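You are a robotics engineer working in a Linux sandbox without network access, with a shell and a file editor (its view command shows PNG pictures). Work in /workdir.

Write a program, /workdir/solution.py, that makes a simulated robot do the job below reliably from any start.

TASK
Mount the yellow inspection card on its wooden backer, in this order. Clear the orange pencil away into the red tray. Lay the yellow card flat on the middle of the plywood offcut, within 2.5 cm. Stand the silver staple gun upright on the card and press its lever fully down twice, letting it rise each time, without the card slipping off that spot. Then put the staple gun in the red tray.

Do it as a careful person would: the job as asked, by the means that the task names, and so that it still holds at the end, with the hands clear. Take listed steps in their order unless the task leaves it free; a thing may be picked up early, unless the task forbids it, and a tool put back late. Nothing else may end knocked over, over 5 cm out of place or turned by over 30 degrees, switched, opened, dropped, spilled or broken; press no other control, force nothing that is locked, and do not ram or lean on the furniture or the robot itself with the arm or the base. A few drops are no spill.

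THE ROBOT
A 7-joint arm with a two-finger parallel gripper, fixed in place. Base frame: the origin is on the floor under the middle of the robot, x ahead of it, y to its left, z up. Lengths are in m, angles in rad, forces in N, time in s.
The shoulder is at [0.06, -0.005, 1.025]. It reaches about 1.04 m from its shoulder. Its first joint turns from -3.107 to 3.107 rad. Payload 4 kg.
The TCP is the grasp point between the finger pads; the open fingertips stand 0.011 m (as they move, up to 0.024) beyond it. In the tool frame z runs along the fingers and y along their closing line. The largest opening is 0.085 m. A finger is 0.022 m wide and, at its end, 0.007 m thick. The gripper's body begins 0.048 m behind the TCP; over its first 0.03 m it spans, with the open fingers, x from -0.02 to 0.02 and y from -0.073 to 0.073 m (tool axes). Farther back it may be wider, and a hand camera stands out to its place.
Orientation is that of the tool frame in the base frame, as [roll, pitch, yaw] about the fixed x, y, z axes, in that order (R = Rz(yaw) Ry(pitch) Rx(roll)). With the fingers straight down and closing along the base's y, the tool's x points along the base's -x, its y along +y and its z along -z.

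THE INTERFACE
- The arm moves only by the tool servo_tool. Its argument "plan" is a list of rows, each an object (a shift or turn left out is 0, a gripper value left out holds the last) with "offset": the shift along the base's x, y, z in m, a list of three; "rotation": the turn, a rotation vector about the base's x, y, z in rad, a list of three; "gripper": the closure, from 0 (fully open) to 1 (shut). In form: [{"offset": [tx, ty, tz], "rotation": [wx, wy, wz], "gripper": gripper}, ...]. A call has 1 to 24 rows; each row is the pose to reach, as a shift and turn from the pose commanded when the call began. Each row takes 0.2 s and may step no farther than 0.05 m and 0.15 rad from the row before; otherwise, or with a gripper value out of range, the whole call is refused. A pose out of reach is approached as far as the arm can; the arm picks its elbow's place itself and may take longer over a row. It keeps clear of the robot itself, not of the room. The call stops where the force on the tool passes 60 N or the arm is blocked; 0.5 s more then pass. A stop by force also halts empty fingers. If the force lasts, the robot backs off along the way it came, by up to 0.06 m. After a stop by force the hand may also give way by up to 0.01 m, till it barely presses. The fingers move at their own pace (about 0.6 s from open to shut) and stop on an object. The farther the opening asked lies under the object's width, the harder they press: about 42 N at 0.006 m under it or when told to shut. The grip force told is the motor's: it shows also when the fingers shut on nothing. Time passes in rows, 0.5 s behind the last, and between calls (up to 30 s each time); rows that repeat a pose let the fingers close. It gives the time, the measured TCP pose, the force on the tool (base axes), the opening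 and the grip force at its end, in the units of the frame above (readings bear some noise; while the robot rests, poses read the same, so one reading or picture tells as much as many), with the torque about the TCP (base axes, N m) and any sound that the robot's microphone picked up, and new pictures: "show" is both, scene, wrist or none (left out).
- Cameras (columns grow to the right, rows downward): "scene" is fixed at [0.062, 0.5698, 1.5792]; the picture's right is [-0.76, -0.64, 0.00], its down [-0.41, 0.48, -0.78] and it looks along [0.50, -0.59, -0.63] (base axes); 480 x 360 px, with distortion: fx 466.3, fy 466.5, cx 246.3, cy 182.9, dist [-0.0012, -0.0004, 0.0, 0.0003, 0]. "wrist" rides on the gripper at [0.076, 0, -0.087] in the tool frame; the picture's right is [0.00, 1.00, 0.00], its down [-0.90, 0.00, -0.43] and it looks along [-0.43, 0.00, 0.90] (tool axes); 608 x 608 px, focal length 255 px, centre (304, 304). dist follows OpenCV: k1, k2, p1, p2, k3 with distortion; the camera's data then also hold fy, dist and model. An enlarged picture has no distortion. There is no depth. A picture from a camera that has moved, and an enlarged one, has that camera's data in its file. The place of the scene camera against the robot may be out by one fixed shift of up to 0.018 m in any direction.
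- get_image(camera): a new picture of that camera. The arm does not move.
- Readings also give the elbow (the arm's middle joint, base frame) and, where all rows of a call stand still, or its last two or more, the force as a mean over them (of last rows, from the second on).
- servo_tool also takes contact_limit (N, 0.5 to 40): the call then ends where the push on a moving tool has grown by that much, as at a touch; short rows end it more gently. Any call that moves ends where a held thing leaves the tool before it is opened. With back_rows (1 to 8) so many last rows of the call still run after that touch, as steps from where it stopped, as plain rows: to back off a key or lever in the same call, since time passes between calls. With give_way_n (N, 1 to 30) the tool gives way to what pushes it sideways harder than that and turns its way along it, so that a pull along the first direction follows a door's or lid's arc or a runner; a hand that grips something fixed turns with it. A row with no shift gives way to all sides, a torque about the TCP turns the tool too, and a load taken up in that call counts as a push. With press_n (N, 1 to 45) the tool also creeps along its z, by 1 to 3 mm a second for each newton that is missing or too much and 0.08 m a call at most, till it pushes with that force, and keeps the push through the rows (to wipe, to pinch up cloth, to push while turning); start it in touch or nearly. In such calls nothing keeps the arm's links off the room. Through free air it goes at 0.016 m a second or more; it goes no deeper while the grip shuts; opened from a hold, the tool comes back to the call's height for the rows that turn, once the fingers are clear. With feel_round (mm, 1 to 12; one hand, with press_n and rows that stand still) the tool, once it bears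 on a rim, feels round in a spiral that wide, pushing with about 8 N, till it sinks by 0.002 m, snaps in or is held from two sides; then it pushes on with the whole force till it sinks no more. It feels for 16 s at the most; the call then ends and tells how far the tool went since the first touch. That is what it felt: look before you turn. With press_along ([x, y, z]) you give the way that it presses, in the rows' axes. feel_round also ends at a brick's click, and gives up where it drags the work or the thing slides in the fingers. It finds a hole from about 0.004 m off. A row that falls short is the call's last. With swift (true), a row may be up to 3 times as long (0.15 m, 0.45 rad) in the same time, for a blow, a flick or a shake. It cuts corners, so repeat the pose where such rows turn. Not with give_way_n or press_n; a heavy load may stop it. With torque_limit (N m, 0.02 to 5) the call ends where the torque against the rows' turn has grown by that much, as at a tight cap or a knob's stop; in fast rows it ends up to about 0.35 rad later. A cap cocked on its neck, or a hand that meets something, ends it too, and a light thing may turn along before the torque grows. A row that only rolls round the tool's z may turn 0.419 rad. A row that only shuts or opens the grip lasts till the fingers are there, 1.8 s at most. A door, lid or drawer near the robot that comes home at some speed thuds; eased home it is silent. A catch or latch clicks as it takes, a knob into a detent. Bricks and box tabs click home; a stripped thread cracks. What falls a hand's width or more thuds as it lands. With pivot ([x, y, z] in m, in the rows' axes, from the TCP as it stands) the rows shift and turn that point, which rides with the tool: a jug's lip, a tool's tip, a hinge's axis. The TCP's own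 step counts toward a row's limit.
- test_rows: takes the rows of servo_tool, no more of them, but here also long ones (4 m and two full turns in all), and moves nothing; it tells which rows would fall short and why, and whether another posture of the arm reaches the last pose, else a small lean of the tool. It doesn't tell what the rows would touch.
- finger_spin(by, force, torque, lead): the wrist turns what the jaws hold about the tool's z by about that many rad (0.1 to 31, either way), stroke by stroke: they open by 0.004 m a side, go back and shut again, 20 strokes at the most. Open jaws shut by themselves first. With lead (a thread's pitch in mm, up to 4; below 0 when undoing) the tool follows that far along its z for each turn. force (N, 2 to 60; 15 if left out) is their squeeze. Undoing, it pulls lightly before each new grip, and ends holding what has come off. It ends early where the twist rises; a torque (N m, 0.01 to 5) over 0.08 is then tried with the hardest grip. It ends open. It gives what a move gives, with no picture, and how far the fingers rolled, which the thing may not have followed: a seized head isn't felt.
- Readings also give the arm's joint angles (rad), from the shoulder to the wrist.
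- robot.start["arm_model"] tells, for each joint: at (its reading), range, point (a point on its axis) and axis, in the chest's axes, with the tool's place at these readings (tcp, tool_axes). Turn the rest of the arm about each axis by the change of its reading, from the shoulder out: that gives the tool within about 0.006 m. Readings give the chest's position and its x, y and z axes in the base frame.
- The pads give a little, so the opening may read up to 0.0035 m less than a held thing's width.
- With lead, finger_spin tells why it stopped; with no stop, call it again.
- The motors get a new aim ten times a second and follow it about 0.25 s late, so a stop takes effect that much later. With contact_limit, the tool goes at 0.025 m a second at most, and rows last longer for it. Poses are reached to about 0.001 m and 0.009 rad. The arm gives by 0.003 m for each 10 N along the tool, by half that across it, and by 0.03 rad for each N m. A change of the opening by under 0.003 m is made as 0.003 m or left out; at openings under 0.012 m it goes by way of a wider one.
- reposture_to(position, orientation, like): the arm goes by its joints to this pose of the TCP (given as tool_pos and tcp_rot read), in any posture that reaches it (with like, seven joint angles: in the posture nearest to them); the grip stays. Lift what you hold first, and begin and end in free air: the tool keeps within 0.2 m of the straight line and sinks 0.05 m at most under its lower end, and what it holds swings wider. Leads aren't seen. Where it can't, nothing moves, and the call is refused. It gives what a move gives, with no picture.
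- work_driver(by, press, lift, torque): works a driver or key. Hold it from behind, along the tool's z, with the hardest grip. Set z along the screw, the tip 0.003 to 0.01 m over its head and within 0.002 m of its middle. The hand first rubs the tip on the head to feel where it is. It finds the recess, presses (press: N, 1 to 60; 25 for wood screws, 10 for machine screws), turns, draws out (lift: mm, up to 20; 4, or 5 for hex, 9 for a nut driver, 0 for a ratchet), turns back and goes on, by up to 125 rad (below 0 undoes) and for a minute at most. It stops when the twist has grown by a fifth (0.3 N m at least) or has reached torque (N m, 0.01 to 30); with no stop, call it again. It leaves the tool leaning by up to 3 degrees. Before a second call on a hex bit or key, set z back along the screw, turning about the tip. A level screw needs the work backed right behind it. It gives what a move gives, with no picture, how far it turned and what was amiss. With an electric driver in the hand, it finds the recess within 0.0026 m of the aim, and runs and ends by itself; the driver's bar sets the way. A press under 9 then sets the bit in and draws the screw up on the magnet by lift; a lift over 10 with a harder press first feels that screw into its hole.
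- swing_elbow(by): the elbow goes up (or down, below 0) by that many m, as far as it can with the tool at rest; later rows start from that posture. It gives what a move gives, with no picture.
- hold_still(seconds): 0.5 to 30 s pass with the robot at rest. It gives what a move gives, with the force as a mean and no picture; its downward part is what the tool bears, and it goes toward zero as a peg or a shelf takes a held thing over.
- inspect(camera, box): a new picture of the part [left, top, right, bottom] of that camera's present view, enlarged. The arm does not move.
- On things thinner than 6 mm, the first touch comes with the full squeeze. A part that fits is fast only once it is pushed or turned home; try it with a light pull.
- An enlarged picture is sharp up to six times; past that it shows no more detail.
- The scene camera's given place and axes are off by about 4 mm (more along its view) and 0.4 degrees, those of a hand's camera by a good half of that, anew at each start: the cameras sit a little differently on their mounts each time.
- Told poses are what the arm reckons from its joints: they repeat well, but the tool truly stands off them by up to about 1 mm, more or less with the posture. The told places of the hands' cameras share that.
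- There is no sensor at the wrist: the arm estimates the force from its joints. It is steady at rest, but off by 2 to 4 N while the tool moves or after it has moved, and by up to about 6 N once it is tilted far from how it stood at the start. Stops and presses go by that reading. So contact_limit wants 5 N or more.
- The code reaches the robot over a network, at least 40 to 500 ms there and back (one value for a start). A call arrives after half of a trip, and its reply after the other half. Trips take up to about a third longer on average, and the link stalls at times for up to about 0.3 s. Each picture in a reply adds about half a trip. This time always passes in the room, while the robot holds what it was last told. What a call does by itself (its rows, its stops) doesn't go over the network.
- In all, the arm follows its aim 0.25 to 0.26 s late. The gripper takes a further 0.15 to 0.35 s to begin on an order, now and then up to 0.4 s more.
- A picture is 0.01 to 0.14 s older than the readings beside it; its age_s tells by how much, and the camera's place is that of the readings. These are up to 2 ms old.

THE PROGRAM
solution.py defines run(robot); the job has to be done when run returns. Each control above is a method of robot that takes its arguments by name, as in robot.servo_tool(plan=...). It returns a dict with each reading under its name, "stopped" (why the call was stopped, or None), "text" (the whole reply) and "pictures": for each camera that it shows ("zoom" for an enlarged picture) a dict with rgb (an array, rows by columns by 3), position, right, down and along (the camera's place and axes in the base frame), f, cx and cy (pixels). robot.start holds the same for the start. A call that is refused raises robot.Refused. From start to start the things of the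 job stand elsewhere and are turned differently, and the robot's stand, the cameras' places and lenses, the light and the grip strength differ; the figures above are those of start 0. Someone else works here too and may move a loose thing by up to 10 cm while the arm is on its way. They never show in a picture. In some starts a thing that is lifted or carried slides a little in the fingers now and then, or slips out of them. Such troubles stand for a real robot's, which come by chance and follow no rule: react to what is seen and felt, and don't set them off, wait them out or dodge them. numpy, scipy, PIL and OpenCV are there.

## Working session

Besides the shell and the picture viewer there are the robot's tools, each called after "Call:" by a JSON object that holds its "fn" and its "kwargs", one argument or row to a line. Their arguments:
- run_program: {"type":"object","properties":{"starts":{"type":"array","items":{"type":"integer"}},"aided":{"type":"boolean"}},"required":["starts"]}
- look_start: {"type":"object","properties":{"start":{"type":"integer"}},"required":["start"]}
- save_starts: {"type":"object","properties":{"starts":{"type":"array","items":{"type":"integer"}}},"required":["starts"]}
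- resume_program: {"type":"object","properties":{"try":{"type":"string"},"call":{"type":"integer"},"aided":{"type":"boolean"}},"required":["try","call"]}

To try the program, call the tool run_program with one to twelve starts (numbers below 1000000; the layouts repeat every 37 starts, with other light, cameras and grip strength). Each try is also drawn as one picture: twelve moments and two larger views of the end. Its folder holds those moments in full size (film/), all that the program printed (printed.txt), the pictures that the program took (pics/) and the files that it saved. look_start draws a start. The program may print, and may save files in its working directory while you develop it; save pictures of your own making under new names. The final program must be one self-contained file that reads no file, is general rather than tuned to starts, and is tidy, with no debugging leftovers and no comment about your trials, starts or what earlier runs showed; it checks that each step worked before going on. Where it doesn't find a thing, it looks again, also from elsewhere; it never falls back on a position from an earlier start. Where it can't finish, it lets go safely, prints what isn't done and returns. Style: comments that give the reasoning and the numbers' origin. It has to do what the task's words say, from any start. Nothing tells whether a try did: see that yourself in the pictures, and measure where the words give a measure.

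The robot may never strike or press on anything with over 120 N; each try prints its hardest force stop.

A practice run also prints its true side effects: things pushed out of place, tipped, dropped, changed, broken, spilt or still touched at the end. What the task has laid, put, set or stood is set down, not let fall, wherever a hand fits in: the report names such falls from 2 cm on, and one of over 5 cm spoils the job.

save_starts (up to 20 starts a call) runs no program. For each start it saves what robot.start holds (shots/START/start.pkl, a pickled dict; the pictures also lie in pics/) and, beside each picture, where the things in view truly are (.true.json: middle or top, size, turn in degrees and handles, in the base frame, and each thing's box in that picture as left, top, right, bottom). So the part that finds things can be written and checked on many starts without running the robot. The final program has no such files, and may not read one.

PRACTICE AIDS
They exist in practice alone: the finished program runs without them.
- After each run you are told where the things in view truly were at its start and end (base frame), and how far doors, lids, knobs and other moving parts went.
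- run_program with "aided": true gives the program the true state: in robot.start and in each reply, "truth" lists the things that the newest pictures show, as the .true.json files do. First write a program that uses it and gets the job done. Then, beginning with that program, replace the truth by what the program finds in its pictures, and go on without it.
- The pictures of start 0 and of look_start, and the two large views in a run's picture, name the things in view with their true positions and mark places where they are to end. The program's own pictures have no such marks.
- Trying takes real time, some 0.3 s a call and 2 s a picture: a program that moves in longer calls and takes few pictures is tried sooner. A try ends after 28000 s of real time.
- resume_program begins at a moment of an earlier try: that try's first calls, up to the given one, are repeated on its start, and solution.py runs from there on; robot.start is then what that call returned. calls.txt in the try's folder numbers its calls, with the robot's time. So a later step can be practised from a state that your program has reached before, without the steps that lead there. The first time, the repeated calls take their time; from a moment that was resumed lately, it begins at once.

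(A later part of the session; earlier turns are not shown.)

Call:
{"fn": "run_program", "kwargs": {
  "starts": [8140,8141,8143,8145,8148,8154,8161,8169,8173,8174,8176,8158]
}}

```text
start 8140: the program ran to its end; ended at 415 s after 216 calls; force stops 0; side effects: none; picture: runs/045_start8140/film.png
truly, at the start (base frame, m): carpenter pencil middle [0.47, -0.031, 0.902], turned -90.0 degrees; punch list tray top [0.656, 0.279, 0.884], turned -2.0 degrees; inspection placard middle [0.681, -0.124, 0.881], turned 0.0 degrees; plywood offcut middle [0.47, -0.019, 0.889], turned -112.0 degrees; staple gun middle [0.641, 0.06, 0.93], turned -118.0 degrees; staple gun lever middle [0.646, 0.069, 1.003], turned to -0.0 degrees (shut 0.0, open 17.0); punch list tray middle [0.656, 0.279, 0.91], turned -2.0 degrees; impact driver chuck middle [0.809, 0.134, 1.088], turned to -0.0 degrees (shut 0.0, open 360.0); impact driver direction switch middle [0.794, 0.049, 1.126], turned to 0.0 degrees (shut 0.0, open 50.0); impact driver middle [0.798, 0.07, 1.028], turned 80.0 degrees
truly, at the end (base frame, m): carpenter pencil middle [0.666, 0.249, 0.888], turned -3.0 degrees; punch list tray top [0.656, 0.279, 0.884], turned -2.0 degrees; inspection placard middle [0.473, -0.018, 0.899], turned 54.0 degrees; plywood offcut middle [0.472, -0.019, 0.889], turned -113.0 degrees; staple gun middle [0.659, 0.291, 0.934], turned -2.0 degrees; staple gun lever middle [0.649, 0.292, 1.007], turned to -0.0 degrees (shut 0.0, open 17.0); impact driver direction switch middle [0.794, 0.049, 1.126], turned to 0.0 degrees (shut 0.0, open 50.0); impact driver middle [0.798, 0.07, 1.028], turned 80.0 degrees; impact driver chuck middle [0.809, 0.134, 1.088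], turned to -0.0 degrees (shut 0.0, open 360.0)
truly, parts that move: staple gun lever turns from 0 (shut) to 17 (open) degrees: -0 at the start, -0 to 17 on the way, -0 at the end; impact driver chuck turns from 0 (shut) to 360 (open) degrees: -0 at the start, -0 to -0 on the way, -0 at the end; impact driver direction switch turns from 0 (shut) to 50 (open) degrees: 0 at the start, 0 to 0 on the way, 0 at the end; cordless drill direction switch turns from 0 (shut) to 50 (open) degrees: -0 at the start, -0 to -0 on the way, -0 at the end; cordless drill chuck turns from 0 (shut) to 360 (open) degrees: 0 at the start, 0 to 0 on the way, 0 at the end; battery pack release button turns from 0 (shut) to 14 (open) degrees: -0 at the start, -0 to -0 on the way, -0 at the end; cordless drill trigger slides from 0 (shut) to 8 (open) mm: -0 at the start, -0 to -0 on the way, -0 at the end; impact driver trigger slides from 0 (shut) to 8 (open) mm: -0 at the start, -0 to -0 on the way, -0 at the end
Done.

start 8141: the program ran to its end; ended at 510 s after 222 calls; force stops 0; side effects: none; picture: runs/045_start8141/film.png
truly, at the start (base frame, m): carpenter pencil middle [0.469, 0.08, 0.902], turned 180.0 degrees; punch list tray top [0.797, -0.071, 0.884], turned 96.0 degrees; inspection placard middle [0.336, -0.408, 0.881], turned -90.0 degrees; plywood offcut middle [0.481, 0.08, 0.889], turned 158.0 degrees; staple gun middle [0.363, -0.104, 0.93], turned -33.0 degrees; staple gun lever middle [0.355, -0.099, 1.003], turned to -0.0 degrees (shut 0.0, open 17.0); impact driver direction switch middle [0.549, -0.244, 1.126], turned to 0.0 degrees (shut 0.0, open 50.0); impact driver middle [0.57, -0.248, 1.028], turned -10.0 degrees; cordless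 drill direction switch middle [0.467, -0.36, 1.126], turned to -0.0 degrees (shut 0.0, open 50.0); impact driver chuck middle [0.634, -0.259, 1.088], turned to -0.0 degrees (shut 0.0, open 360.0); cordless drill chuck middle [0.571, -0.322, 1.088], turned to 0.0 degrees (shut 0.0, open 360.0); impact driver trigger middle [0.616, -0.256, 1.029], slid to -0.0 (shut 0.0, open 0.008); cordless drill middle [0.488, -0.352, 1.028], turned 20.0 degrees; cordless drill trigger middle [0.531, -0.337, 1.029], slid to -0.0 (shut 0.0, open 0.008); battery pack middle [0.583, -0.25, 0.909], turned -10.0 degrees
truly, at the end (base frame, m): carpenter pencil middle [0.767, -0.061, 0.888], turned 96.0 degrees; punch list tray top [0.797, -0.071, 0.884], turned 96.0 degrees; inspection placard middle [0.483, 0.082, 0.899], turned -21.0 degrees; plywood offcut middle [0.484, 0.08, 0.889], turned 157.0 degrees; staple gun middle [0.82, -0.054, 0.934], turned 99.0 degrees; staple gun lever middle [0.821, -0.064, 1.007], turned to -0.0 degrees (shut 0.0, open 17.0); impact driver direction switch middle [0.549, -0.244, 1.126], turned to 0.0 degrees (shut 0.0, open 50.0); impact driver middle [0.57, -0.248, 1.028], turned -10.0 degrees; impact driver trigger middle [0.616, -0.256, 1.029], slid to -0.0 (shut 0.0, open 0.008); impact driver chuck middle [0.634, -0.259, 1.088], turned to -0.0 degrees (shut 0.0, open 360.0); battery pack middle [0.583, -0.25, 0.909], turned -10.0 degrees; cordless drill chuck middle [0.571, -0.322, 1.088], turned to 0.0 degrees (shut 0.0, open 360.0); cordless drill middle [0.488, -0.352, 1.028], turned 20.0 degrees; cordless drill direction switch middle [0.467, -0.36, 1.126], turned to -0.0 degrees (shut 0.0, open 50.0); battery pack release button middle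 [0.642, -0.261, 0.921], turned to -0.0 degrees (shut 0.0, open 14.0); battery pack release button middle [0.556, -0.328, 0.921], turned to -0.0 degrees (shut 0.0, open 14.0)
truly, parts that move: staple gun lever turns from 0 (shut) to 17 (open) degrees: -0 at the start, -0 to 17 on the way, -0 at the end; impact driver direction switch turns from 0 (shut) to 50 (open) degrees: 0 at the start, 0 to 0 on the way, 0 at the end; cordless drill direction switch turns from 0 (shut) to 50 (open) degrees: -0 at the start, -0 to -0 on the way, -0 at the end; impact driver chuck turns from 0 (shut) to 360 (open) degrees: -0 at the start, -0 to -0 on the way, -0 at the end; cordless drill chuck turns from 0 (shut) to 360 (open) degrees: 0 at the start, 0 to 0 on the way, 0 at the end; impact driver trigger slides from 0 (shut) to 8 (open) mm: -0 at the start, -0 to -0 on the way, -0 at the end; cordless drill trigger slides from 0 (shut) to 8 (open) mm: -0 at the start, -0 to -0 on the way, -0 at the end; battery pack release button turns from 0 (shut) to 14 (open) degrees: -0 at the start, -0 to -0 on the way, -0 at the end
Done.

start 8143: the program ran to its end; ended at 404 s after 208 calls; force stops 0; side effects: none; picture: runs/045_start8143/film.png
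truly, at the start (base frame, m): carpenter pencil middle [0.42, -0.031, 0.902], turned -90.0 degrees; punch list tray top [0.504, 0.24, 0.884], turned 7.0 degrees; inspection placard middle [0.659, -0.142, 0.881], turned 0.0 degrees; plywood offcut middle [0.42, -0.019, 0.889], turned -112.0 degrees; staple gun middle [0.628, 0.005, 0.93], turned 66.0 degrees; staple gun lever middle [0.624, -0.004, 1.003], turned to -0.0 degrees (shut 0.0, open 17.0)
truly, at the end (base frame, m): carpenter pencil middle [0.511, 0.269, 0.888], turned 7.0 degrees; punch list tray top [0.504, 0.24, 0.884], turned 7.0 degrees; inspection placard middle [0.422, -0.018, 0.899], turned 54.0 degrees; plywood offcut middle [0.422, -0.019, 0.889], turned -112.0 degrees; staple gun middle [0.506, 0.218, 0.934], turned 7.0 degrees; staple gun lever middle [0.496, 0.217, 1.007], turned to -0.0 degrees (shut 0.0, open 17.0); punch list tray middle [0.504, 0.24, 0.91], turned 7.0 degrees; impact driver direction switch middle [0.744, 0.049, 1.126], turned to 0.0 degrees (shut 0.0, open 50.0); impact driver middle [0.748, 0.07, 1.028], turned 80.0 degrees; impact driver chuck middle [0.759, 0.134, 1.088], turned to -0.0 degrees (shut 0.0, open 360.0); battery pack middle [0.75, 0.083, 0.909], turned 80.0 degrees
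truly, parts that move: staple gun lever turns from 0 (shut) to 17 (open) degrees: -0 at the start, -0 to 17 on the way, -0 at the end; impact driver direction switch turns from 0 (shut) to 50 (open) degrees: 0 at the start, 0 to 0 on the way, 0 at the end; impact driver chuck turns from 0 (shut) to 360 (open) degrees: -0 at the start, -0 to -0 on the way, -0 at the end; cordless drill chuck turns from 0 (shut) to 360 (open) degrees: 0 at the start, 0 to 0 on the way, 0 at the end; impact driver trigger slides from 0 (shut) to 8 (open) mm: -0 at the start, -0 to -0 on the way, -0 at the end; cordless drill direction switch turns from 0 (shut) to 50 (open) degrees: -0 at the start, -0 to -0 on the way, -0 at the end; battery pack release button turns from 0 (shut) to 14 (open) degrees: -0 at the start, -0 to -0 on the way, -0 at the end; cordless drill trigger slides from 0 (shut) to 8 (open) mm: -0 at the start, -0 to -0 on the way, -0 at the end
Done.

start 8145: the program ran to its end; ended at 429 s after 214 calls; force stops 0; side effects: none; picture: runs/045_start8145/film.png
truly, at the start (base frame, m): carpenter pencil middle [0.42, -0.031, 0.902], turned -90.0 degrees; punch list tray top [0.479, 0.289, 0.884], turned 7.0 degrees; inspection placard middle [0.651, -0.15, 0.881], turned 0.0 degrees; plywood offcut middle [0.42, -0.019, 0.889], turned -112.0 degrees; staple gun middle [0.64, 0.065, 0.93], turned 83.0 degrees; staple gun lever middle [0.639, 0.055, 1.003], turned to -0.0 degrees (shut 0.0, open 17.0); impact driver direction switch middle [0.744, 0.049, 1.126], turned to 0.0 degrees (shut 0.0, open 50.0)
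truly, at the end (base frame, m): carpenter pencil middle [0.462, 0.318, 0.888], turned -173.0 degrees; punch list tray top [0.479, 0.289, 0.884], turned 7.0 degrees; inspection placard middle [0.423, -0.02, 0.899], turned 54.0 degrees; plywood offcut middle [0.422, -0.019, 0.889], turned -112.0 degrees; staple gun middle [0.482, 0.27, 0.934], turned -173.0 degrees; staple gun lever middle [0.492, 0.271, 1.007], turned to -0.0 degrees (shut 0.0, open 17.0); impact driver direction switch middle [0.744, 0.049, 1.126], turned to 0.0 degrees (shut 0.0, open 50.0); impact driver middle [0.748, 0.07, 1.028], turned 80.0 degrees; impact driver trigger middle [0.756, 0.116, 1.029], slid to -0.0 (shut 0.0, open 0.008); impact driver chuck middle [0.759, 0.134, 1.088], turned to -0.0 degrees (shut 0.0, open 360.0); punch list tray middle [0.479, 0.289, 0.91], turned 7.0 degrees; battery pack middle [0.75, 0.083, 0.909], turned 80.0 degrees
truly, parts that move: staple gun lever turns from 0 (shut) to 17 (open) degrees: -0 at the start, -0 to 17 on the way, -0 at the end; impact driver direction switch turns from 0 (shut) to 50 (open) degrees: 0 at the start, 0 to 0 on the way, 0 at the end; impact driver chuck turns from 0 (shut) to 360 (open) degrees: -0 at the start, -0 to -0 on the way, -0 at the end; impact driver trigger slides from 0 (shut) to 8 (open) mm: -0 at the start, -0 to -0 on the way, -0 at the end; cordless drill chuck turns from 0 (shut) to 360 (open) degrees: 0 at the start, 0 to 0 on the way, 0 at the end; cordless drill direction switch turns from 0 (shut) to 50 (open) degrees: -0 at the start, -0 to -0 on the way, -0 at the end; battery pack release button turns from 0 (shut) to 14 (open) degrees: -0 at the start, -0 to -0 on the way, -0 at the end; cordless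 drill trigger slides from 0 (shut) to 8 (open) mm: -0 at the start, -0 to -0 on the way, -0 at the end
Done.

start 8148: the program ran to its end; ended at 466 s after 195 calls; force stops 0; side effects: none; picture: runs/045_start8148/film.png
truly, at the start (base frame, m): carpenter pencil middle [0.42, -0.031, 0.902], turned -90.0 degrees; punch list tray top [0.466, 0.281, 0.884], turned -7.0 degrees; inspection placard middle [0.643, -0.164, 0.881], turned 0.0 degrees; plywood offcut middle [0.42, -0.019, 0.889], turned -112.0 degrees; staple gun middle [0.633, 0.037, 0.93], turned 92.0 degrees; staple gun lever middle [0.633, 0.027, 1.003], turned to -0.0 degrees (shut 0.0, open 17.0)
truly, at the end (base frame, m): carpenter pencil middle [0.458, 0.314, 0.888], turned 173.0 degrees; punch list tray top [0.466, 0.281, 0.884], turned -7.0 degrees; inspection placard middle [0.431, -0.016, 0.899], turned 47.0 degrees; plywood offcut middle [0.423, -0.019, 0.889], turned -112.0 degrees; staple gun middle [0.463, 0.26, 0.934], turned 173.0 degrees; staple gun lever middle [0.473, 0.259, 1.007], turned to -0.0 degrees (shut 0.0, open 17.0); impact driver direction switch middle [0.744, 0.049, 1.126], turned to 0.0 degrees (shut 0.0, open 50.0); impact driver middle [0.748, 0.07, 1.028], turned 80.0 degrees; impact driver trigger middle [0.756, 0.116, 1.029], slid to -0.0 (shut 0.0, open 0.008); punch list tray middle [0.466, 0.281, 0.91], turned -7.0 degrees; impact driver chuck middle [0.759, 0.134, 1.088], turned to -0.0 degrees (shut 0.0, open 360.0); battery pack middle [0.75, 0.083, 0.909], turned 80.0 degrees
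truly, parts that move: staple gun lever turns from 0 (shut) to 17 (open) degrees: -0 at the start, -0 to 17 on the way, -0 at the end; impact driver direction switch turns from 0 (shut) to 50 (open) degrees: 0 at the start, 0 to 0 on the way, 0 at the end; impact driver chuck turns from 0 (shut) to 360 (open) degrees: -0 at the start, -0 to -0 on the way, -0 at the end; impact driver trigger slides from 0 (shut) to 8 (open) mm: -0 at the start, -0 to -0 on the way, -0 at the end; cordless drill chuck turns from 0 (shut) to 360 (open) degrees: 0 at the start, 0 to 0 on the way, 0 at the end; cordless drill direction switch turns from 0 (shut) to 50 (open) degrees: -0 at the start, -0 to -0 on the way, -0 at the end; battery pack release button turns from 0 (shut) to 14 (open) degrees: -0 at the start, -0 to -0 on the way, -0 at the end; cordless drill trigger slides from 0 (shut) to 8 (open) mm: -0 at the start, -0 to -0 on the way, -0 at the end
Done.

start 8154: the program ran to its end; ended at 445 s after 203 calls; force stops 0; side effects: none; picture: runs/045_start8154/film.png
truly, at the start (base frame, m): carpenter pencil middle [0.42, 0.019, 0.902], turned -90.0 degrees; punch list tray top [0.721, 0.343, 0.884], turned -174.0 degrees; inspection placard middle [0.619, -0.102, 0.881], turned 0.0 degrees; plywood offcut middle [0.42, 0.031, 0.889], turned -112.0 degrees; staple gun middle [0.585, 0.06, 0.93], turned 74.0 degrees; staple gun lever middle [0.582, 0.05, 1.003], turned to -0.0 degrees (shut 0.0, open 17.0)
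truly, at the end (base frame, m): carpenter pencil middle [0.736, 0.315, 0.888], turned 6.0 degrees; punch list tray top [0.721, 0.343, 0.884], turned -174.0 degrees; inspection placard middle [0.428, 0.034, 0.899], turned 54.0 degrees; plywood offcut middle [0.422, 0.031, 0.889], turned -112.0 degrees; staple gun middle [0.716, 0.353, 0.934], turned -173.0 degrees; staple gun lever middle [0.725, 0.355, 1.007], turned to -0.0 degrees (shut 0.0, open 17.0); impact driver direction switch middle [0.744, 0.099, 1.126], turned to 0.0 degrees (shut 0.0, open 50.0); impact driver middle [0.748, 0.12, 1.028], turned 80.0 degrees; impact driver chuck middle [0.759, 0.184, 1.088], turned to -0.0 degrees (shut 0.0, open 360.0); battery pack middle [0.75, 0.133, 0.909], turned 80.0 degrees; cordless drill chuck middle [0.822, 0.121, 1.088], turned to 0.0 degrees (shut 0.0, open 360.0); cordless drill middle [0.852, 0.038, 1.028], turned 110.0 degrees; cordless drill direction switch middle [0.86, 0.017, 1.126], turned to -0.0 degrees (shut 0.0, open 50.0); end cabinet top drawer middle [0.64, 0.025, 0.714], slid to 0.0 (shut 0.0, open 0.4)
truly, parts that move: staple gun lever turns from 0 (shut) to 17 (open) degrees: -0 at the start, -0 to 17 on the way, -0 at the end; impact driver direction switch turns from 0 (shut) to 50 (open) degrees: 0 at the start, 0 to 0 on the way, 0 at the end; impact driver chuck turns from 0 (shut) to 360 (open) degrees: -0 at the start, -0 to -0 on the way, -0 at the end; impact driver trigger slides from 0 (shut) to 8 (open) mm: -0 at the start, -0 to -0 on the way, -0 at the end; cordless drill direction switch turns from 0 (shut) to 50 (open) degrees: -0 at the start, -0 to -0 on the way, -0 at the end; cordless drill chuck turns from 0 (shut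) to 360 (open) degrees: 0 at the start, 0 to 0 on the way, 0 at the end; cordless drill trigger slides from 0 (shut) to 8 (open) mm: -0 at the start, -0 to -0 on the way, -0 at the end; battery pack release button turns from 0 (shut) to 14 (open) degrees: -0 at the start, -0 to -0 on the way, -0 at the end
Done.

start 8161: the program ran to its end; ended at 463 s after 229 calls; force stops 0; side effects: none; picture: runs/045_start8161/film.png
truly, at the start (base frame, m): carpenter pencil middle [0.469, 0.08, 0.902], turned 180.0 degrees; inspection placard middle [0.361, -0.384, 0.881], turned -90.0 degrees; plywood offcut middle [0.481, 0.08, 0.889], turned 158.0 degrees; staple gun middle [0.53, -0.09, 0.93], turned 180.0 degrees; staple gun lever middle [0.54, -0.09, 1.003], turned to -0.0 degrees (shut 0.0, open 17.0)
truly, at the end (base frame, m): inspection placard middle [0.488, 0.073, 0.899], turned -44.0 degrees; plywood offcut middle [0.482, 0.08, 0.889], turned 158.0 degrees; staple gun middle [0.731, -0.09, 0.934], turned 90.0 degrees; staple gun lever middle [0.73, -0.1, 1.007], turned to -0.0 degrees (shut 0.0, open 17.0); impact driver direction switch middle [0.549, -0.244, 1.126], turned to 0.0 degrees (shut 0.0, open 50.0); impact driver middle [0.57, -0.248, 1.028], turned -10.0 degrees; impact driver trigger middle [0.616, -0.256, 1.029], slid to -0.0 (shut 0.0, open 0.008); impact driver chuck middle [0.634, -0.259, 1.088], turned to -0.0 degrees (shut 0.0, open 360.0); punch list tray middle [0.75, -0.09, 0.91], turned -90.0 degrees; battery pack middle [0.583, -0.25, 0.909], turned -10.0 degrees; cordless drill chuck middle [0.571, -0.322, 1.088], turned to 0.0 degrees (shut 0.0, open 360.0)
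truly, parts that move: staple gun lever turns from 0 (shut) to 17 (open) degrees: -0 at the start, -0 to 17 on the way, -0 at the end; impact driver direction switch turns from 0 (shut) to 50 (open) degrees: 0 at the start, 0 to 0 on the way, 0 at the end; impact driver chuck turns from 0 (shut) to 360 (open) degrees: -0 at the start, -0 to -0 on the way, -0 at the end; cordless drill direction switch turns from 0 (shut) to 50 (open) degrees: -0 at the start, -0 to -0 on the way, -0 at the end; cordless drill chuck turns from 0 (shut) to 360 (open) degrees: 0 at the start, 0 to 0 on the way, 0 at the end; impact driver trigger slides from 0 (shut) to 8 (open) mm: -0 at the start, -0 to -0 on the way, -0 at the end; cordless drill trigger slides from 0 (shut) to 8 (open) mm: -0 at the start, -0 to -0 on the way, -0 at the end; battery pack release button turns from 0 (shut) to 14 (open) degrees: -0 at the start, -0 to -0 on the way, -0 at the end
Done.

start 8169: the program ran to its end; ended at 522 s after 237 calls; force stops 0; side effects: none; picture: runs/045_start8169/film.png
truly, at the start (base frame, m): carpenter pencil middle [0.42, -0.031, 0.902], turned -90.0 degrees; punch list tray top [0.712, 0.278, 0.884], turned -3.0 degrees; inspection placard middle [0.82, -0.162, 0.881], turned 0.0 degrees; plywood offcut middle [0.42, -0.019, 0.889], turned -112.0 degrees; staple gun middle [0.603, -0.073, 0.93], turned -95.0 degrees; staple gun lever middle [0.604, -0.063, 1.003], turned to -0.0 degrees (shut 0.0, open 17.0); impact driver direction switch middle [0.744, 0.049, 1.126], turned to 0.0 degrees (shut 0.0, open 50.0); impact driver chuck middle [0.759, 0.134, 1.088], turned to -0.0 degrees (shut 0.0, open 360.0); impact driver middle [0.748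, 0.07, 1.028], turned 80.0 degrees; impact driver trigger middle [0.756, 0.116, 1.029], slid to -0.0 (shut 0.0, open 0.008)
truly, at the end (base frame, m): punch list tray top [0.712, 0.278, 0.884], turned -3.0 degrees; inspection placard middle [0.417, -0.019, 0.899], turned 53.0 degrees; plywood offcut middle [0.422, -0.019, 0.889], turned -113.0 degrees; staple gun middle [0.723, 0.291, 0.934], turned 177.0 degrees; staple gun lever middle [0.733, 0.29, 1.007], turned to -0.0 degrees (shut 0.0, open 17.0); impact driver direction switch middle [0.744, 0.049, 1.126], turned to 0.0 degrees (shut 0.0, open 50.0); impact driver middle [0.748, 0.07, 1.028], turned 80.0 degrees; impact driver trigger middle [0.756, 0.116, 1.029], slid to -0.0 (shut 0.0, open 0.008); impact driver chuck middle [0.759, 0.134, 1.088], turned to -0.0 degrees (shut 0.0, open 360.0); battery pack middle [0.75, 0.083, 0.909], turned 80.0 degrees
truly, parts that move: staple gun lever turns from 0 (shut) to 17 (open) degrees: -0 at the start, -0 to 17 on the way, -0 at the end; impact driver direction switch turns from 0 (shut) to 50 (open) degrees: 0 at the start, 0 to 0 on the way, 0 at the end; impact driver chuck turns from 0 (shut) to 360 (open) degrees: -0 at the start, -0 to -0 on the way, -0 at the end; impact driver trigger slides from 0 (shut) to 8 (open) mm: -0 at the start, -0 to -0 on the way, -0 at the end; cordless drill chuck turns from 0 (shut) to 360 (open) degrees: 0 at the start, 0 to 0 on the way, 0 at the end; cordless drill direction switch turns from 0 (shut) to 50 (open) degrees: -0 at the start, -0 to -0 on the way, -0 at the end; cordless drill trigger slides from 0 (shut) to 8 (open) mm: -0 at the start, -0 to -0 on the way, -0 at the end; battery pack release button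 turns from 0 (shut) to 14 (open) degrees: -0 at the start, -0 to -0 on the way, -0 at the end
Done.

start 8173: the program ran to its end; ended at 441 s after 214 calls; force stops 0; side effects: none; picture: runs/045_start8173/film.png
truly, at the start (base frame, m): carpenter pencil middle [0.42, 0.019, 0.902], turned -90.0 degrees; punch list tray top [0.59, 0.3, 0.884], turned 0.0 degrees; inspection placard middle [0.667, -0.106, 0.881], turned 0.0 degrees; plywood offcut middle [0.42, 0.031, 0.889], turned -112.0 degrees; staple gun middle [0.629, 0.087, 0.93], turned 73.0 degrees; staple gun lever middle [0.626, 0.077, 1.003], turned to -0.0 degrees (shut 0.0, open 17.0); impact driver direction switch middle [0.744, 0.099, 1.126], turned to 0.0 degrees (shut 0.0, open 50.0); impact driver middle [0.748, 0.12, 1.028], turned 80.0 degrees; impact driver chuck middle [0.759, 0.184, 1.088], turned to -0.0 degrees (shut 0.0, open 360.0)
truly, at the end (base frame, m): carpenter pencil middle [0.578, 0.329, 0.888], turned -180.0 degrees; punch list tray top [0.59, 0.3, 0.884], turned 0.0 degrees; inspection placard middle [0.425, 0.031, 0.899], turned 47.0 degrees; plywood offcut middle [0.423, 0.031, 0.889], turned -112.0 degrees; staple gun middle [0.593, 0.272, 0.934], turned 180.0 degrees; staple gun lever middle [0.603, 0.272, 1.007], turned to -0.0 degrees (shut 0.0, open 17.0); impact driver direction switch middle [0.744, 0.099, 1.126], turned to 0.0 degrees (shut 0.0, open 50.0); impact driver middle [0.748, 0.12, 1.028], turned 80.0 degrees; impact driver trigger middle [0.756, 0.166, 1.029], slid to -0.0 (shut 0.0, open 0.008); impact driver chuck middle [0.759, 0.184, 1.088], turned to -0.0 degrees (shut 0.0, open 360.0); battery pack middle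 [0.75, 0.133, 0.909], turned 80.0 degrees; punch list tray middle [0.59, 0.3, 0.91], turned 0.0 degrees; cordless drill chuck middle [0.822, 0.121, 1.088], turned to 0.0 degrees (shut 0.0, open 360.0)
truly, parts that move: staple gun lever turns from 0 (shut) to 17 (open) degrees: -0 at the start, -0 to 17 on the way, -0 at the end; impact driver direction switch turns from 0 (shut) to 50 (open) degrees: 0 at the start, 0 to 0 on the way, 0 at the end; impact driver chuck turns from 0 (shut) to 360 (open) degrees: -0 at the start, -0 to -0 on the way, -0 at the end; impact driver trigger slides from 0 (shut) to 8 (open) mm: -0 at the start, -0 to -0 on the way, -0 at the end; cordless drill chuck turns from 0 (shut) to 360 (open) degrees: 0 at the start, 0 to 0 on the way, 0 at the end; cordless drill direction switch turns from 0 (shut) to 50 (open) degrees: -0 at the start, -0 to -0 on the way, -0 at the end; battery pack release button turns from 0 (shut) to 14 (open) degrees: -0 at the start, -0 to -0 on the way, -0 at the end; cordless drill trigger slides from 0 (shut) to 8 (open) mm: -0 at the start, -0 to -0 on the way, -0 at the end
Done.

start 8174: the program ran to its end; ended at 493 s after 221 calls; force stops 0; side effects: none; picture: runs/045_start8174/film.png
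truly, at the start (base frame, m): carpenter pencil middle [0.42, -0.031, 0.902], turned -90.0 degrees; punch list tray top [0.59, 0.25, 0.884], turned 0.0 degrees; inspection placard middle [0.773, -0.143, 0.881], turned 0.0 degrees; plywood offcut middle [0.42, -0.019, 0.889], turned -112.0 degrees; staple gun middle [0.641, -0.06, 0.93], turned 1.0 degrees; staple gun lever middle [0.631, -0.06, 1.003], turned to -0.0 degrees (shut 0.0, open 17.0); impact driver direction switch middle [0.744, 0.049, 1.126], turned to 0.0 degrees (shut 0.0, open 50.0); impact driver middle [0.748, 0.07, 1.028], turned 80.0 degrees; impact driver chuck middle [0.759, 0.134, 1.088], turned to -0.0 degrees (shut 0.0, open 360.0); impact driver trigger middle [0.756, 0.116, 1.029], slid to -0.0 (shut 0.0, open 0.008)
truly, at the end (base frame, m): punch list tray top [0.59, 0.25, 0.884], turned 0.0 degrees; inspection placard middle [0.428, -0.021, 0.899], turned 54.0 degrees; plywood offcut middle [0.422, -0.019, 0.889], turned -112.0 degrees; staple gun middle [0.591, 0.23, 0.934], turned 180.0 degrees; staple gun lever middle [0.601, 0.23, 1.007], turned to -0.0 degrees (shut 0.0, open 17.0); impact driver direction switch middle [0.744, 0.049, 1.126], turned to 0.0 degrees (shut 0.0, open 50.0); impact driver middle [0.748, 0.07, 1.028], turned 80.0 degrees; impact driver chuck middle [0.759, 0.134, 1.088], turned to -0.0 degrees (shut 0.0, open 360.0); punch list tray middle [0.59, 0.25, 0.91], turned 0.0 degrees; battery pack middle [0.75, 0.083, 0.909], turned 80.0 degrees
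truly, parts that move: staple gun lever turns from 0 (shut) to 17 (open) degrees: -0 at the start, -0 to 17 on the way, -0 at the end; impact driver direction switch turns from 0 (shut) to 50 (open) degrees: 0 at the start, 0 to 0 on the way, 0 at the end; impact driver chuck turns from 0 (shut) to 360 (open) degrees: -0 at the start, -0 to -0 on the way, -0 at the end; impact driver trigger slides from 0 (shut) to 8 (open) mm: -0 at the start, -0 to -0 on the way, -0 at the end; cordless drill chuck turns from 0 (shut) to 360 (open) degrees: 0 at the start, 0 to 0 on the way, 0 at the end; cordless drill direction switch turns from 0 (shut) to 50 (open) degrees: -0 at the start, -0 to -0 on the way, -0 at the end; battery pack release button turns from 0 (shut) to 14 (open) degrees: -0 at the start, -0 to -0 on the way, -0 at the end; end cabinet top drawer slides from 0 (shut) to 400 (open) mm: 0 at the start, 0 to 0 on the way, 0 at the end
Setback: the card was moved. Looking again.
Done.

start 8176: the program ran to its end; ended at 426 s after 218 calls; force stops 0; side effects: none; picture: runs/045_start8176/film.png
truly, at the start (base frame, m): carpenter pencil middle [0.42, -0.081, 0.902], turned -90.0 degrees; punch list tray top [0.791, 0.217, 0.884], turned 175.0 degrees; inspection placard middle [0.635, -0.194, 0.881], turned 0.0 degrees; plywood offcut middle [0.42, -0.069, 0.889], turned -112.0 degrees; staple gun middle [0.617, -0.039, 0.93], turned -120.0 degrees; staple gun lever middle [0.622, -0.03, 1.003], turned to -0.0 degrees (shut 0.0, open 17.0); impact driver chuck middle [0.759, 0.084, 1.088], turned to -0.0 degrees (shut 0.0, open 360.0); impact driver direction switch middle [0.744, -0.001, 1.126], turned to 0.0 degrees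 (shut 0.0, open 50.0); pipe wrench middle [0.495, 0.569, 1.095], turned -32.0 degrees
truly, at the end (base frame, m): carpenter pencil middle [0.797, 0.251, 0.888], turned 174.0 degrees; inspection placard middle [0.422, -0.068, 0.899], turned 46.0 degrees; plywood offcut middle [0.422, -0.069, 0.889], turned -113.0 degrees; staple gun middle [0.777, 0.208, 0.934], turned 175.0 degrees; staple gun lever middle [0.787, 0.207, 1.007], turned to -0.0 degrees (shut 0.0, open 17.0); impact driver direction switch middle [0.744, -0.001, 1.126], turned to -0.0 degrees (shut 0.0, open 50.0); impact driver middle [0.748, 0.02, 1.028], turned 80.0 degrees; impact driver chuck middle [0.759, 0.084, 1.088], turned to 0.0 degrees (shut 0.0, open 360.0); battery pack middle [0.75, 0.033, 0.909], turned 80.0 degrees
truly, parts that move: staple gun lever turns from 0 (shut) to 17 (open) degrees: -0 at the start, -0 to 17 on the way, -0 at the end; impact driver chuck turns from 0 (shut) to 360 (open) degrees: -0 at the start, -0 to -0 on the way, 0 at the end; impact driver direction switch turns from 0 (shut) to 50 (open) degrees: 0 at the start, 0 to 0 on the way, -0 at the end; impact driver trigger slides from 0 (shut) to 8 (open) mm: -0 at the start, -0 to -0 on the way, -0 at the end; cordless drill chuck turns from 0 (shut) to 360 (open) degrees: 0 at the start, 0 to 0 on the way, 0 at the end; cordless drill direction switch turns from 0 (shut) to 50 (open) degrees: -0 at the start, -0 to -0 on the way, -0 at the end; cordless drill trigger slides from 0 (shut) to 8 (open) mm: -0 at the start, -0 to -0 on the way, -0 at the end; battery pack release button turns from 0 (shut) to 14 (open) degrees: -0 at the start, -0 to -0 on the way, -0 at the end
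Done.

start 8158: the program ran to its end; ended at 383 s after 198 calls; force stops 0; side effects: none; picture: runs/045_start8158/film.png
truly, at the start (base frame, m): carpenter pencil middle [0.42, -0.031, 0.902], turned -90.0 degrees; punch list tray top [0.487, 0.282, 0.884], turned -175.0 degrees; inspection placard middle [0.749, -0.149, 0.881], turned 0.0 degrees; plywood offcut middle [0.42, -0.019, 0.889], turned -112.0 degrees; staple gun middle [0.6, -0.055, 0.93], turned 67.0 degrees; staple gun lever middle [0.596, -0.064, 1.003], turned to -0.0 degrees (shut 0.0, open 17.0); impact driver direction switch middle [0.744, 0.049, 1.126], turned to 0.0 degrees (shut 0.0, open 50.0)
truly, at the end (base frame, m): inspection placard middle [0.43, -0.014, 0.899], turned 46.0 degrees; plywood offcut middle [0.422, -0.019, 0.889], turned -112.0 degrees; staple gun middle [0.485, 0.303, 0.934], turned -175.0 degrees; staple gun lever middle [0.495, 0.304, 1.007], turned to -0.0 degrees (shut 0.0, open 17.0); impact driver direction switch middle [0.744, 0.049, 1.126], turned to 0.0 degrees (shut 0.0, open 50.0); impact driver middle [0.748, 0.07, 1.028], turned 80.0 degrees; impact driver trigger middle [0.756, 0.116, 1.029], slid to -0.0 (shut 0.0, open 0.008); impact driver chuck middle [0.759, 0.134, 1.088], turned to -0.0 degrees (shut 0.0, open 360.0); punch list tray middle [0.487, 0.282, 0.91], turned -175.0 degrees; battery pack middle [0.75, 0.083, 0.909], turned 80.0 degrees
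truly, parts that move: staple gun lever turns from 0 (shut) to 17 (open) degrees: -0 at the start, -0 to 17 on the way, -0 at the end; impact driver direction switch turns from 0 (shut) to 50 (open) degrees: 0 at the start, 0 to 0 on the way, 0 at the end; impact driver chuck turns from 0 (shut) to 360 (open) degrees: -0 at the start, -0 to -0 on the way, -0 at the end; impact driver trigger slides from 0 (shut) to 8 (open) mm: -0 at the start, -0 to -0 on the way, -0 at the end; cordless drill chuck turns from 0 (shut) to 360 (open) degrees: 0 at the start, 0 to 0 on the way, 0 at the end; cordless drill direction switch turns from 0 (shut) to 50 (open) degrees: -0 at the start, -0 to -0 on the way, -0 at the end; cordless drill trigger slides from 0 (shut) to 8 (open) mm: -0 at the start, -0 to -0 on the way, -0 at the end; battery pack release button turns from 0 (shut) to 14 (open) degrees: -0 at the start, -0 to -0 on the way, -0 at the end
Done.
```

View /workdir/runs/045_start8161/film.png

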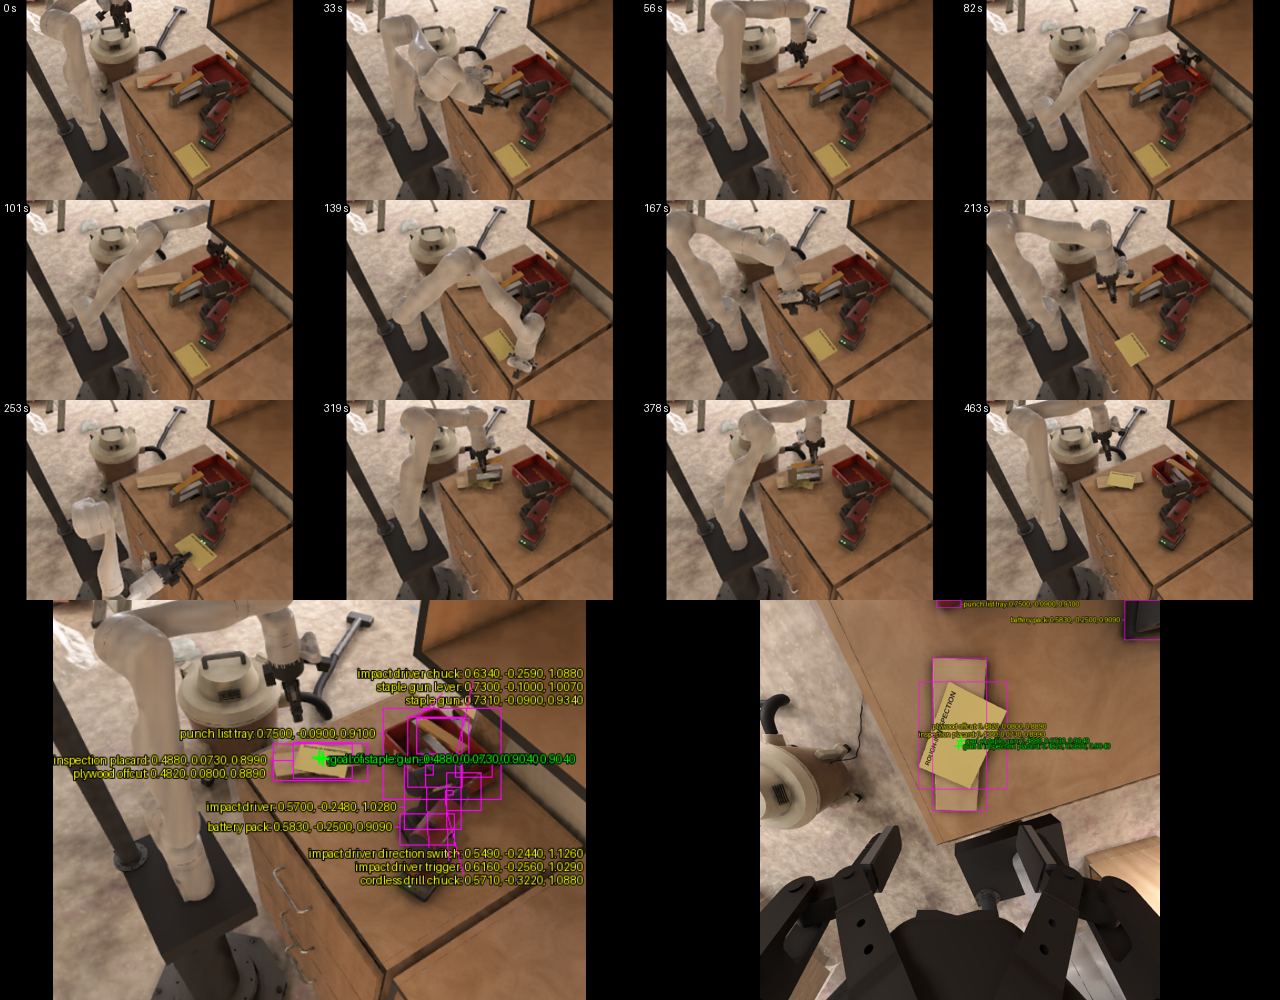

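```bash
cd /workdir && ls runs/045_start8161 runs/045_start8161/film; ls runs/045_start8161/pics | tail -8; tail -12 runs/045_start8161/calls.txt | cut -c1-200
```

```text
runs/045_start8161:
calls.txt
film
film.png
pics
printed.txt
solution.py

runs/045_start8161/film:
00_0s.png
01_33s.png
02_56s.png
03_82s.png
04_101s.png
05_139s.png
06_167s.png
07_213s.png
08_253s.png
09_319s.png
10_378s.png
11_463s.png
260_wrist.json
260_wrist.png
262_wrist.json
262_wrist.png
264_wrist.json
264_wrist.png
267_wrist.json
267_wrist.png
218 441.9 s servo_tool
219 443.9 s servo_tool
220 446.1 s servo_tool
221 448.3 s servo_tool
222 448.4 s get_image
223 452.2 s servo_tool
224 452.3 s get_image
225 456.6 s servo_tool
226 456.7 s get_image
227 461.4 s servo_tool
228 462.8 s servo_tool
229 462.9 s get_image
```

```bash
cd /workdir && cat > /tmp/mont.py <<'EOF'
import sys,glob
from PIL import Image, ImageDraw
runs=sys.argv[2:]
W=320
im=Image.new('RGB',(W*4,W*len(runs)))
for r,run in enumerate(runs):
    fs=sorted(glob.glob(f'runs/{run}/pics/*_wrist.png'))[-4:]
    for c,f in enumerate(fs):
        p=Image.open(f).convert('RGB').resize((W,W),Image.LANCZOS)
        ImageDraw.Draw(p).text((4,4),run+' '+f.split('/')[-1],fill=(255,255,0))
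        im.paste(p,(c*W,r*W))
im.save(sys.argv[1])
EOF
python3 /tmp/mont.py /tmp/m045.png 045_start8161 045_start8169 045_start8174 045_start8158
```

```text
(no output)
```

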